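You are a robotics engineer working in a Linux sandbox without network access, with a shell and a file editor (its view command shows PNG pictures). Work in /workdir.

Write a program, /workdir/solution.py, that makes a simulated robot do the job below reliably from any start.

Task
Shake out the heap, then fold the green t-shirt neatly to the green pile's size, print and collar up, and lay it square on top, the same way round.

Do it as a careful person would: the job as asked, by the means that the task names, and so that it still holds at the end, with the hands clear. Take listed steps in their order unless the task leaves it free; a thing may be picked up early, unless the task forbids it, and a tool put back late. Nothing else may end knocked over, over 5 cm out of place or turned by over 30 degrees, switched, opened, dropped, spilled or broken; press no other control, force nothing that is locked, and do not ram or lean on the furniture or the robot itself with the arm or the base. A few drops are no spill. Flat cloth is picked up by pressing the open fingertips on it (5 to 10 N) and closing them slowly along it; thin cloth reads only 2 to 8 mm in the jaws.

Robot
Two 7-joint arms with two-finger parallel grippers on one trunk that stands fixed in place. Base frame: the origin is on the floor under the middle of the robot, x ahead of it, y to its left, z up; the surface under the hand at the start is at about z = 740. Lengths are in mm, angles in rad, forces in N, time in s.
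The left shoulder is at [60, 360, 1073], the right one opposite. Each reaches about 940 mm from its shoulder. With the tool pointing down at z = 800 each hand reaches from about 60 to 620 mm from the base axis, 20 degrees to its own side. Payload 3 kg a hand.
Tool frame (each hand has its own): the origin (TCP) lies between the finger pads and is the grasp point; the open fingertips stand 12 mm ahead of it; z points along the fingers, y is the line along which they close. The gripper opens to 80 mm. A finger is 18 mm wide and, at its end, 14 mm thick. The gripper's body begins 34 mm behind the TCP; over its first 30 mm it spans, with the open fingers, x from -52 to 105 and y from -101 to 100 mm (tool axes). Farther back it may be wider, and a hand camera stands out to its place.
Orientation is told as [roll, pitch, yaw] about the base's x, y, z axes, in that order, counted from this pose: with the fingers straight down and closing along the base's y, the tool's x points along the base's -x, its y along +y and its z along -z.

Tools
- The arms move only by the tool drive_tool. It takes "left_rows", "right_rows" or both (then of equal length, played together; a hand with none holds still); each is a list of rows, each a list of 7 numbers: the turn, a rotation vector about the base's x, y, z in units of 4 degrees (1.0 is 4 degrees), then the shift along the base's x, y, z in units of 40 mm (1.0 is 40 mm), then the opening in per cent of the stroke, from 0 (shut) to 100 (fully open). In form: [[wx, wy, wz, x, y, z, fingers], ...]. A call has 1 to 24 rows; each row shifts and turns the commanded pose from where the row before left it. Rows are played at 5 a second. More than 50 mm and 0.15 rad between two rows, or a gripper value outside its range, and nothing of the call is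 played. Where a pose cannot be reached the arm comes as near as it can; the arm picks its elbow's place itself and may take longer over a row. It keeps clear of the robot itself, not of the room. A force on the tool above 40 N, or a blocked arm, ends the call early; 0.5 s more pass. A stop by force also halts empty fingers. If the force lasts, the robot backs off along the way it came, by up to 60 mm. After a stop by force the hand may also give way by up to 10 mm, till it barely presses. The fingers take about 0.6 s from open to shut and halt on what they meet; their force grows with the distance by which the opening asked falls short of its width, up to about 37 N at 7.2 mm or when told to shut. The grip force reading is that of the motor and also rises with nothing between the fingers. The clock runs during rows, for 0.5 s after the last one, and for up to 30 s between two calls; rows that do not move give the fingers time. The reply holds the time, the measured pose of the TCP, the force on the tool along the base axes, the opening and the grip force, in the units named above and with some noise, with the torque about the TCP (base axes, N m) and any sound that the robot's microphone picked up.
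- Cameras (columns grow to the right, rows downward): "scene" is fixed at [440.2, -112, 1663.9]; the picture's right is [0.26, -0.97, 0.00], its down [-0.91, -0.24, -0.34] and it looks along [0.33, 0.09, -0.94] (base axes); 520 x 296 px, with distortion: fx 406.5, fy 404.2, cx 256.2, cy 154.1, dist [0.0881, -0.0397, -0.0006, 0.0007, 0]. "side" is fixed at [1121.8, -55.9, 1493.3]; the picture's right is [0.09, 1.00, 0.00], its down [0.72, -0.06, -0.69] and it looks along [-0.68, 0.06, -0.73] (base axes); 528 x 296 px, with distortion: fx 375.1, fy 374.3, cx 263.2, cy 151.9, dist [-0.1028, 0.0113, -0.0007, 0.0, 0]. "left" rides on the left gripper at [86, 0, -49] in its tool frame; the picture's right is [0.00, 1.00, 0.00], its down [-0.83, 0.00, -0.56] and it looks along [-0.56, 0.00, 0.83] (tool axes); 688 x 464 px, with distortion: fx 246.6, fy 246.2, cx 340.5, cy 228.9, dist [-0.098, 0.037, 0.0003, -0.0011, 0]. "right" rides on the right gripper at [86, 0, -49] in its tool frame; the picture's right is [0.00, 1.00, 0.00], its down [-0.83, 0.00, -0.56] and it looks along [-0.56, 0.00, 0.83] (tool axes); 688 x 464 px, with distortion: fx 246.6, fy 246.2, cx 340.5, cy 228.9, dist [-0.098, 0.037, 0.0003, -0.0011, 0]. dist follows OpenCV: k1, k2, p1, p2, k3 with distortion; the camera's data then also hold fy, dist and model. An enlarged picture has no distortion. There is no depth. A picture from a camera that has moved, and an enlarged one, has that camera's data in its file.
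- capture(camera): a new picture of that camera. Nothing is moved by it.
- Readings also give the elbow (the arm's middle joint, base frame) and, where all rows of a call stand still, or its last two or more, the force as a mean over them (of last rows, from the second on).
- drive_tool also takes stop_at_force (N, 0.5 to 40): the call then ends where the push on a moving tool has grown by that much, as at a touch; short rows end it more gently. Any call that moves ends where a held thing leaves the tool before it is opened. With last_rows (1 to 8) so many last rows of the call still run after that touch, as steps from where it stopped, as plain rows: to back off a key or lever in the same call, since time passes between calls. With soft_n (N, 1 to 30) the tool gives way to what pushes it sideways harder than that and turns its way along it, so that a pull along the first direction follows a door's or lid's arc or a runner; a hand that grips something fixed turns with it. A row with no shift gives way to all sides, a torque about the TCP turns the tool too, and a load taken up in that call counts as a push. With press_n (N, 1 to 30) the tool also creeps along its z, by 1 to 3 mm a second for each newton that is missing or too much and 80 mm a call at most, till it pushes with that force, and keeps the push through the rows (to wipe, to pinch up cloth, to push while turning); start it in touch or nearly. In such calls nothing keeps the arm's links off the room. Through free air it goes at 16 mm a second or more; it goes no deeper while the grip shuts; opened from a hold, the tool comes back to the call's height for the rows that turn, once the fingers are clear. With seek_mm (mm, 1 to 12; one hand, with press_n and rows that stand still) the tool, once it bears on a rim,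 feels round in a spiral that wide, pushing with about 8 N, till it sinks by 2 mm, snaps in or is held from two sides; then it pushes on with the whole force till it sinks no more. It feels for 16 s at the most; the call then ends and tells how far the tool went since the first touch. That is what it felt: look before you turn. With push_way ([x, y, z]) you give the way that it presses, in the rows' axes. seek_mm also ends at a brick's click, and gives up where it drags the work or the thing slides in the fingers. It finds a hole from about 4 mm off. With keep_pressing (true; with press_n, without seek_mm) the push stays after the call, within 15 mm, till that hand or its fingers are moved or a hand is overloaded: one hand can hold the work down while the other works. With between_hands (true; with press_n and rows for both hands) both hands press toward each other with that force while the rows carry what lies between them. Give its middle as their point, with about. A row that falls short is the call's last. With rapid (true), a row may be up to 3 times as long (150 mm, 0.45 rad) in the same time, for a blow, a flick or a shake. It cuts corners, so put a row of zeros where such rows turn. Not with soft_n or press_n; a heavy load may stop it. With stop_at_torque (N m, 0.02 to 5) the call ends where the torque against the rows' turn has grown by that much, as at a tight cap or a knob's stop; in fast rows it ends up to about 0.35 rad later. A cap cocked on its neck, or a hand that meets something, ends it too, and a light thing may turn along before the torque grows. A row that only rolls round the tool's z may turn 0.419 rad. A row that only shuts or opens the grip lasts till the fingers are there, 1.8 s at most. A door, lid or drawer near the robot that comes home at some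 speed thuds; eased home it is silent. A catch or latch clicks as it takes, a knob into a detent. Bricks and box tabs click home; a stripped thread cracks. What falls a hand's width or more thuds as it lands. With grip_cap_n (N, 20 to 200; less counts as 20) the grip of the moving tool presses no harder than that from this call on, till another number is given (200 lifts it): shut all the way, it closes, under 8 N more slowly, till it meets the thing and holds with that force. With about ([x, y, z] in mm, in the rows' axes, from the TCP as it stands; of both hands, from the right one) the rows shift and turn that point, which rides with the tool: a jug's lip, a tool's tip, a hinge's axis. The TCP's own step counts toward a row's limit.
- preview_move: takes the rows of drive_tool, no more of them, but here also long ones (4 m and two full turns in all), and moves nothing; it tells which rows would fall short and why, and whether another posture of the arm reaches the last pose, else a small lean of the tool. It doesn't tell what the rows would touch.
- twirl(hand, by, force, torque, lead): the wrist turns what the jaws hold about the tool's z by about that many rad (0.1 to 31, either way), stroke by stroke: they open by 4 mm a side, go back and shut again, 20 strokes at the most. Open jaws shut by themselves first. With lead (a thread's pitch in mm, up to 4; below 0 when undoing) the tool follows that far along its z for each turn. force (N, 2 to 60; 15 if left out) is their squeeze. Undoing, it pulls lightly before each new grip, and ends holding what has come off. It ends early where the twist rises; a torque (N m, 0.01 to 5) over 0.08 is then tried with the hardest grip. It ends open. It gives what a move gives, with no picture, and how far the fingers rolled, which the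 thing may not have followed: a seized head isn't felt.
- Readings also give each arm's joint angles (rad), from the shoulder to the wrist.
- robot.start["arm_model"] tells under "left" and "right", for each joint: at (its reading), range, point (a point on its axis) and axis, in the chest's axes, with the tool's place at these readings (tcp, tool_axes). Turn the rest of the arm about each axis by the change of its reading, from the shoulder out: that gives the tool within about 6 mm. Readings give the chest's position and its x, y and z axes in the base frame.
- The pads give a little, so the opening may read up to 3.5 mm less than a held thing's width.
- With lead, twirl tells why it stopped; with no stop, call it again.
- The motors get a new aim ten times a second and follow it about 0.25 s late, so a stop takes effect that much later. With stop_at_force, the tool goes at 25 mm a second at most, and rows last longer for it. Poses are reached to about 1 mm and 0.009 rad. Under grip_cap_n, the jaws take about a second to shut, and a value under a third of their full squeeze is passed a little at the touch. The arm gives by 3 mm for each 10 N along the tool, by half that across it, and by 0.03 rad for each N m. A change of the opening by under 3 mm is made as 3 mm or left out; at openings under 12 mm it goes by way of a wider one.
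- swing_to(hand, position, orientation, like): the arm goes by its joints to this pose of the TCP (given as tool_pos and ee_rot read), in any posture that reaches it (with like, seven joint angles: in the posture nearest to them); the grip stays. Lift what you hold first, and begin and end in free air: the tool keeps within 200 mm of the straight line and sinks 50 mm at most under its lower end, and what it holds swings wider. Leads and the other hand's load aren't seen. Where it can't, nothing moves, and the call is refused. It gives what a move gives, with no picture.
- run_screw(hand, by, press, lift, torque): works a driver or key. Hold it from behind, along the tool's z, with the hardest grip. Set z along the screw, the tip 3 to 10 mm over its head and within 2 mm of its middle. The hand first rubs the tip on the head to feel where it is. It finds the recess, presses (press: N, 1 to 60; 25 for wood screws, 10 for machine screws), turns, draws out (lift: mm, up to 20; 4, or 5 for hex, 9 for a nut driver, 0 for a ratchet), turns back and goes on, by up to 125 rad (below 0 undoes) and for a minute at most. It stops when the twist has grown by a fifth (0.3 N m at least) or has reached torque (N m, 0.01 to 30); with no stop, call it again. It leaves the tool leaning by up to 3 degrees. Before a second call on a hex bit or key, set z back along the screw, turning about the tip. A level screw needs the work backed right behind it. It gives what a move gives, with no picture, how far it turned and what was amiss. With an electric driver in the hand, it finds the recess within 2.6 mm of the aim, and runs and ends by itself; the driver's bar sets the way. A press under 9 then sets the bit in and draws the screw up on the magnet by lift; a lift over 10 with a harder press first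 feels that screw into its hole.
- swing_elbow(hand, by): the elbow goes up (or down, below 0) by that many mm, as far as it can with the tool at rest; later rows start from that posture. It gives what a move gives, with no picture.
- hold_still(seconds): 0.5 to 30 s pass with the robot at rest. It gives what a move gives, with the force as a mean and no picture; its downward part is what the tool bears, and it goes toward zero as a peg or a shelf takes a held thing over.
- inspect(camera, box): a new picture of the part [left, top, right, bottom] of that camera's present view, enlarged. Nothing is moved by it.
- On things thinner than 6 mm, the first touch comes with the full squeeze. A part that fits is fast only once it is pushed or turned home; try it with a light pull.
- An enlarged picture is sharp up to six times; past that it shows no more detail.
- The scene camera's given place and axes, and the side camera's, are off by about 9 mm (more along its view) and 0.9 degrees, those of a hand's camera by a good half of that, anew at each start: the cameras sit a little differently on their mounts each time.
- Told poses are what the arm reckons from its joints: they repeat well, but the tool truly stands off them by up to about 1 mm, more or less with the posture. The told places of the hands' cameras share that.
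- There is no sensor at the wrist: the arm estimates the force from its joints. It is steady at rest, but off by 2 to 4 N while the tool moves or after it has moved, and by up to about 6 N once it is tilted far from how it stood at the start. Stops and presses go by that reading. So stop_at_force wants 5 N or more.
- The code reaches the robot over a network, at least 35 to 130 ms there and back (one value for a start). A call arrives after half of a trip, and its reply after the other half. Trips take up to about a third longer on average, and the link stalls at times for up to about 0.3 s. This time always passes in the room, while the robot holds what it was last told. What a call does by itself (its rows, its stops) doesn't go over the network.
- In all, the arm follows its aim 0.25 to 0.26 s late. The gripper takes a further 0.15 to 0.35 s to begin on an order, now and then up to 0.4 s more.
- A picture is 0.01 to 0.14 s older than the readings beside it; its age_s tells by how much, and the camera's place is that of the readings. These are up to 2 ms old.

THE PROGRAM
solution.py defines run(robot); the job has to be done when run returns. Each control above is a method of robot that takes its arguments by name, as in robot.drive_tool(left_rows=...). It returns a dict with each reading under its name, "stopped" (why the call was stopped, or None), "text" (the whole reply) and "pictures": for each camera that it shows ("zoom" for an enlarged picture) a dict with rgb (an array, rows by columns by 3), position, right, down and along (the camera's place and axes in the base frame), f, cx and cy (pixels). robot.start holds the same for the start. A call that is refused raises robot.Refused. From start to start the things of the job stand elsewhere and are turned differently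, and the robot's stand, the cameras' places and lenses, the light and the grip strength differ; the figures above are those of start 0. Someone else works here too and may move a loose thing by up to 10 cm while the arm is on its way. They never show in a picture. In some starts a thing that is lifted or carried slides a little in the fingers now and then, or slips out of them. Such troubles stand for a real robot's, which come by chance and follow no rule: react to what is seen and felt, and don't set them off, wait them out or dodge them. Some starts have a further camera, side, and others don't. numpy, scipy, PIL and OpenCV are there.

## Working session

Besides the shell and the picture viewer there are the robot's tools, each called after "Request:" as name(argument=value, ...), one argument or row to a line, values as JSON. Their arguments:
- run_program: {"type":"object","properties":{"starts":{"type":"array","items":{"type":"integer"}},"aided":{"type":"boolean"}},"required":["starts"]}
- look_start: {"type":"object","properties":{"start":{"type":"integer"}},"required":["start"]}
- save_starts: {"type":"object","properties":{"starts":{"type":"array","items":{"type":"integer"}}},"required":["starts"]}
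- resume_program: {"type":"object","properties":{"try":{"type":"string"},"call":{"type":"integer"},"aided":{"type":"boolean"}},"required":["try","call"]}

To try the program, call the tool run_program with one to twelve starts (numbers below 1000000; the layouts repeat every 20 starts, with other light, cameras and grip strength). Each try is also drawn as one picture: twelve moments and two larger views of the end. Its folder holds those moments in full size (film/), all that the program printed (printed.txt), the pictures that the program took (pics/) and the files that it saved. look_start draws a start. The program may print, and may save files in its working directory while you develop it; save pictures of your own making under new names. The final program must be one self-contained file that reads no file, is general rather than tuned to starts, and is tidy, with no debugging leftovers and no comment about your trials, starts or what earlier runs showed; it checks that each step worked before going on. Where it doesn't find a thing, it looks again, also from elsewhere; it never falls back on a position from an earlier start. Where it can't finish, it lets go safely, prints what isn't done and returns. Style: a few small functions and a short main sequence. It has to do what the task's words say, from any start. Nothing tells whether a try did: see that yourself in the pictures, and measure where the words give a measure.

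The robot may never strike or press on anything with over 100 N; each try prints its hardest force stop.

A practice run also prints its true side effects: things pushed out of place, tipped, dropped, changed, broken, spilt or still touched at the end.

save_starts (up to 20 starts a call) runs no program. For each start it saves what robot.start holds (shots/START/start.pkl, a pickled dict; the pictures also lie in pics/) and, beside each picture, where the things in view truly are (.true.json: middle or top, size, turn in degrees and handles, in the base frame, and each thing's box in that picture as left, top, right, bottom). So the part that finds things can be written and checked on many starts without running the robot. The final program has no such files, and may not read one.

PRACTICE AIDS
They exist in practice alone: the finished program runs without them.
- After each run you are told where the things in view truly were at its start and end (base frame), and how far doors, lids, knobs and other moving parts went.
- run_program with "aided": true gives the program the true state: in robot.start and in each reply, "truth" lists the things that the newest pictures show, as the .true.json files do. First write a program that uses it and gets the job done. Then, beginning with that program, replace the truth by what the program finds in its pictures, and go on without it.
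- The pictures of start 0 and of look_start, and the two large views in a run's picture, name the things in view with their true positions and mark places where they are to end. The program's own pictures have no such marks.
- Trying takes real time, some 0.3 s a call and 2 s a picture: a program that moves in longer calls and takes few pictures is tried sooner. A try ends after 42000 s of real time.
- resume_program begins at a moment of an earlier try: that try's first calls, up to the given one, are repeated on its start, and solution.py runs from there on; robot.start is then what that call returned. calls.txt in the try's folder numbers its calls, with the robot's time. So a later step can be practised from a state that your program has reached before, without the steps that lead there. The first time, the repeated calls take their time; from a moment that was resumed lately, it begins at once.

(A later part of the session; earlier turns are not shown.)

View /workdir/dev/v.png

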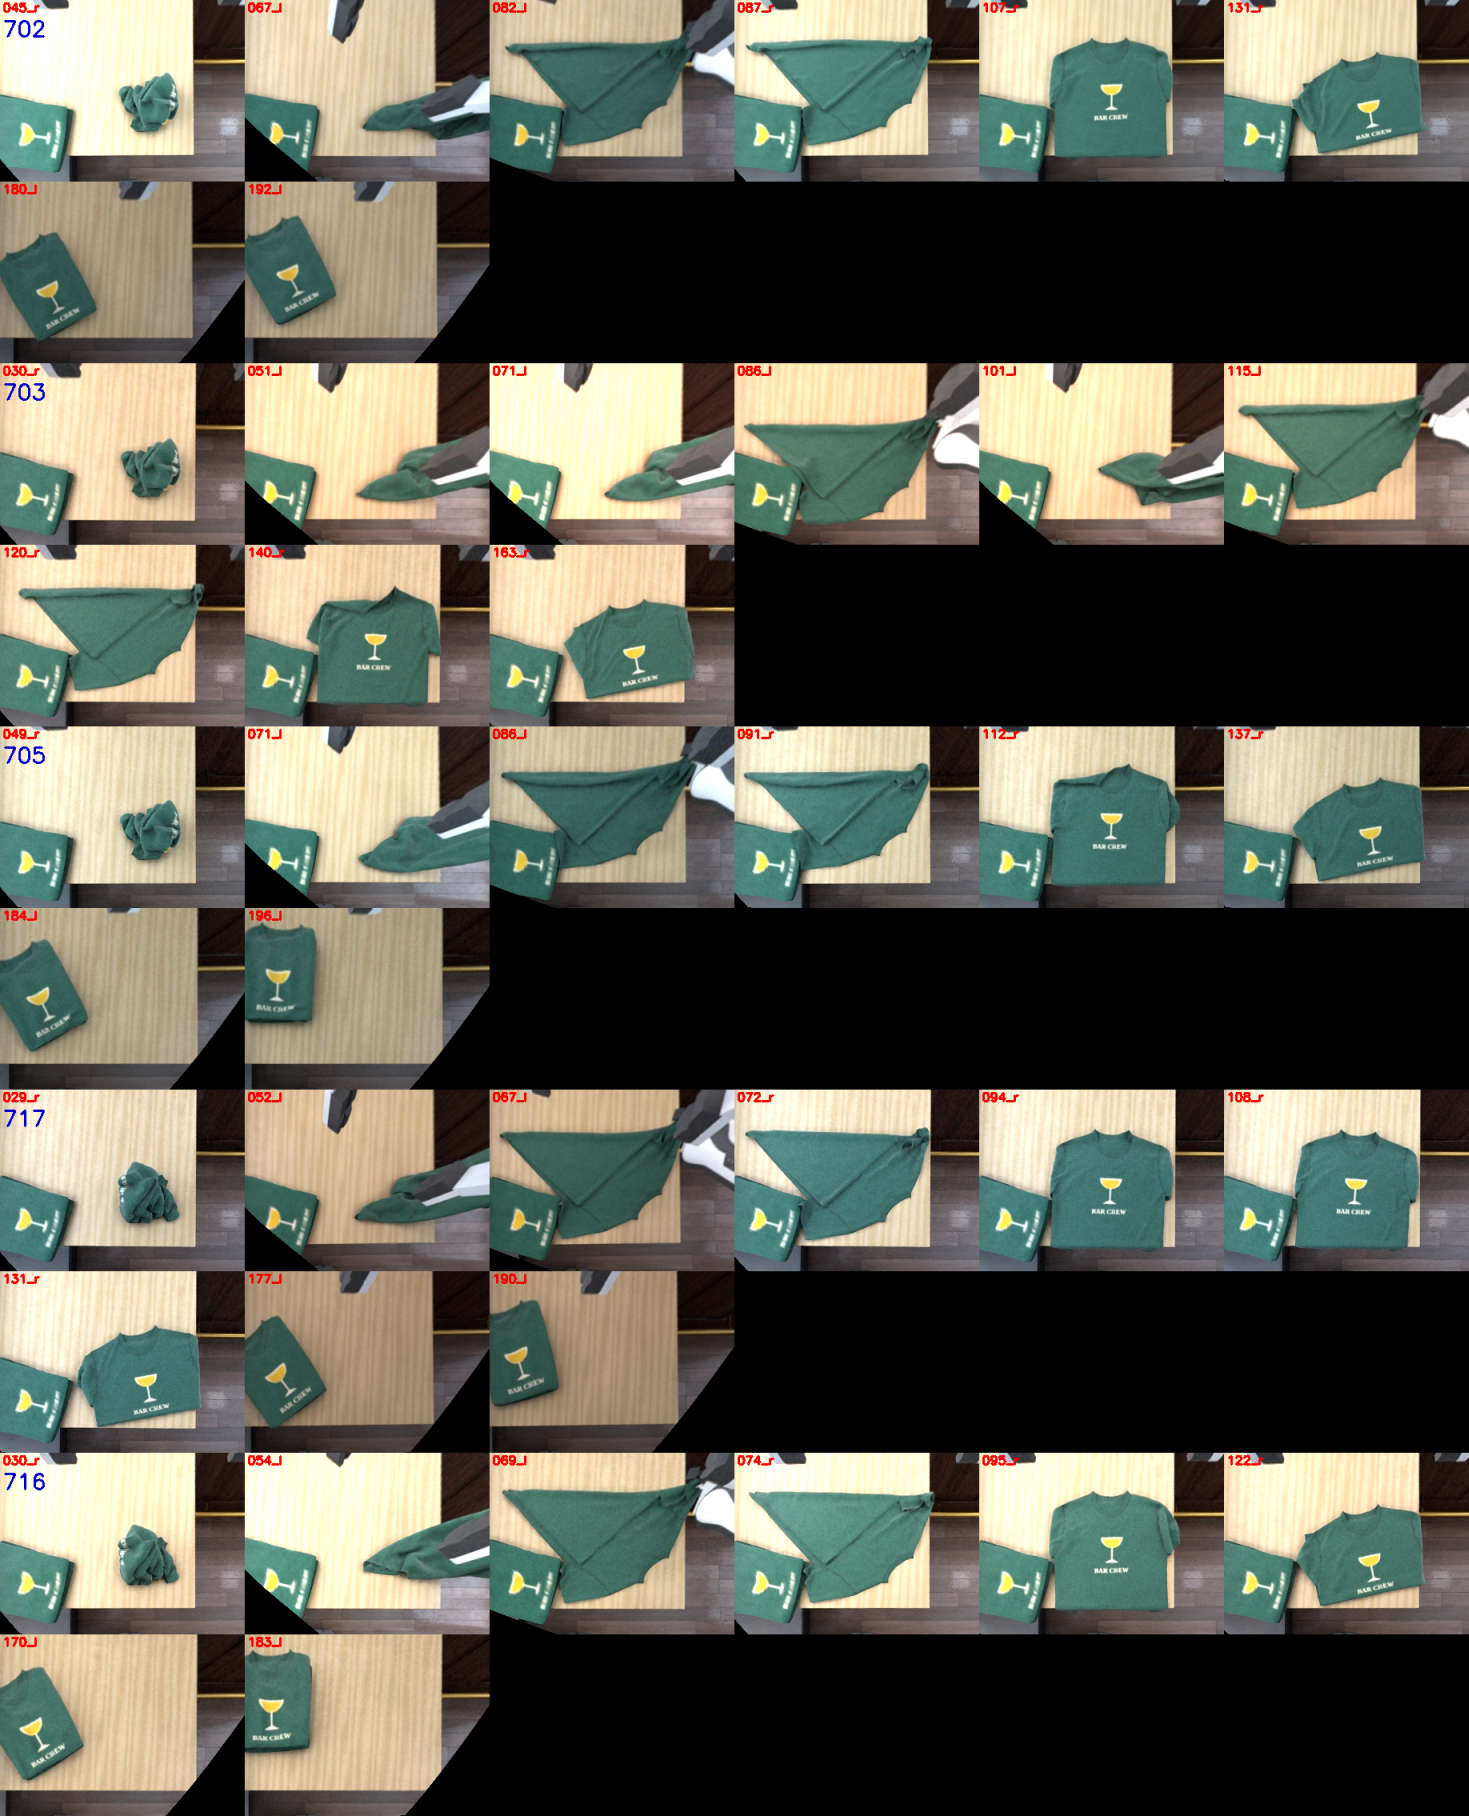

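View /workdir/runs/097_start718/film.png

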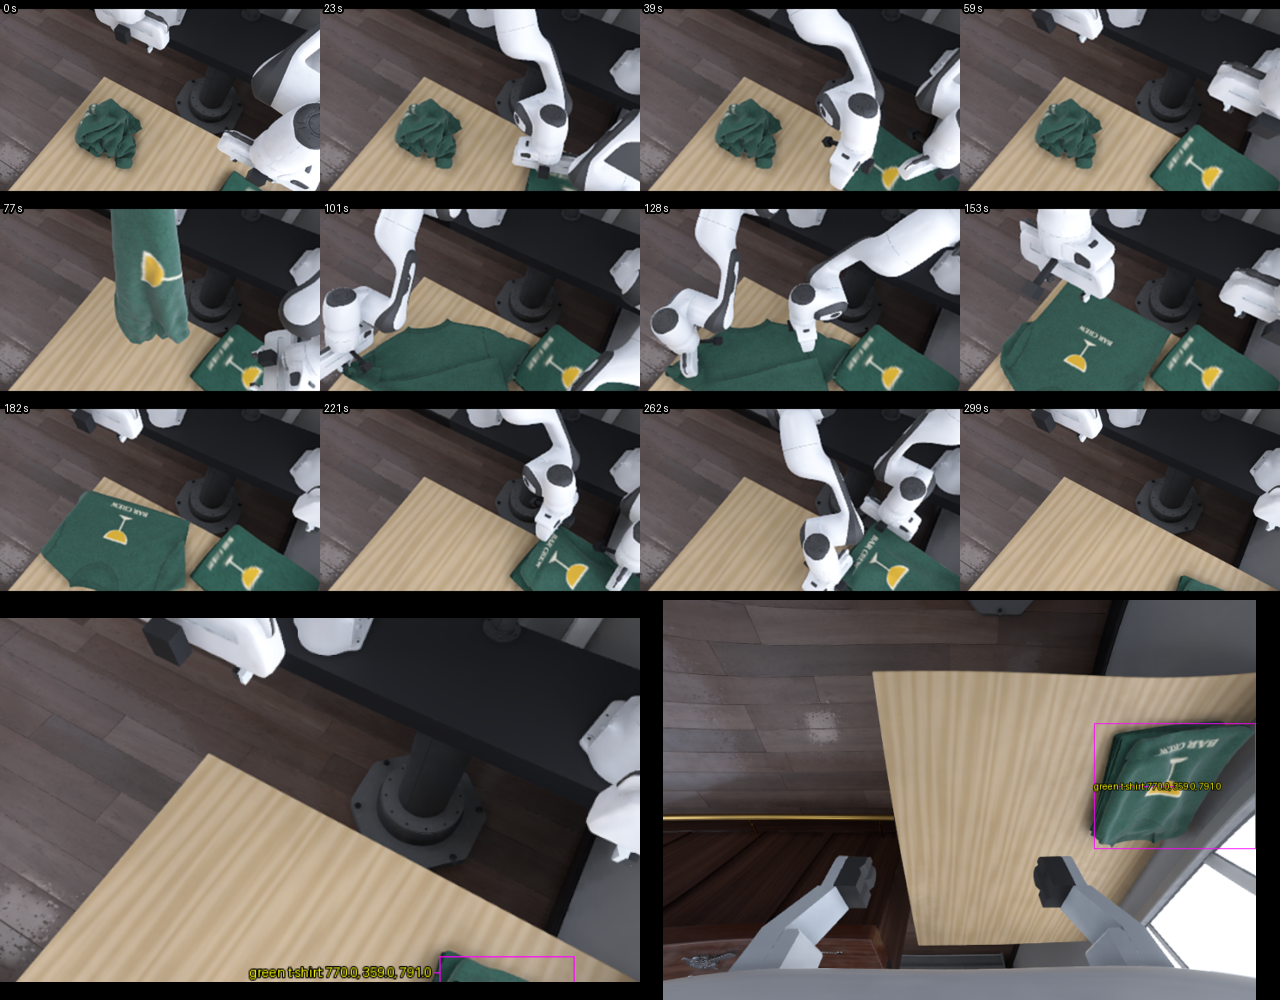

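```bash
cd /workdir && wc -l solution.py && python3 -m py_compile solution.py && echo compiles; ls src_097; ls runs/097_start718 | head -20; for f in src_097/solution.py runs/097_start718/solution.py; do [ -f $f ] && cmp $f solution.py && echo "same as $f"; done; echo '--- file access / leftovers'; grep -nE "open\(|pickle|imwrite|imread|truth|np\.load|np\.save|debug|TODO" solution.py; echo '--- last lines printed'; for d in runs/097_start*; do echo "$d: $(tail -n 1 $d/printed.txt)"; done
```

```text
757 solution.py
compiles
a_vision.py
b_motion.py
c_steps.py
calls.txt
film
film.png
pics
printed.txt
solution.py
same as runs/097_start718/solution.py
--- file access / leftovers
--- last lines printed
runs/097_start701: 
runs/097_start702: 
runs/097_start703: 
runs/097_start704: 
runs/097_start705: 
runs/097_start707: 
runs/097_start709: 
runs/097_start713: 
runs/097_start716: 
runs/097_start717: 
runs/097_start718: 
runs/097_start719: 
```

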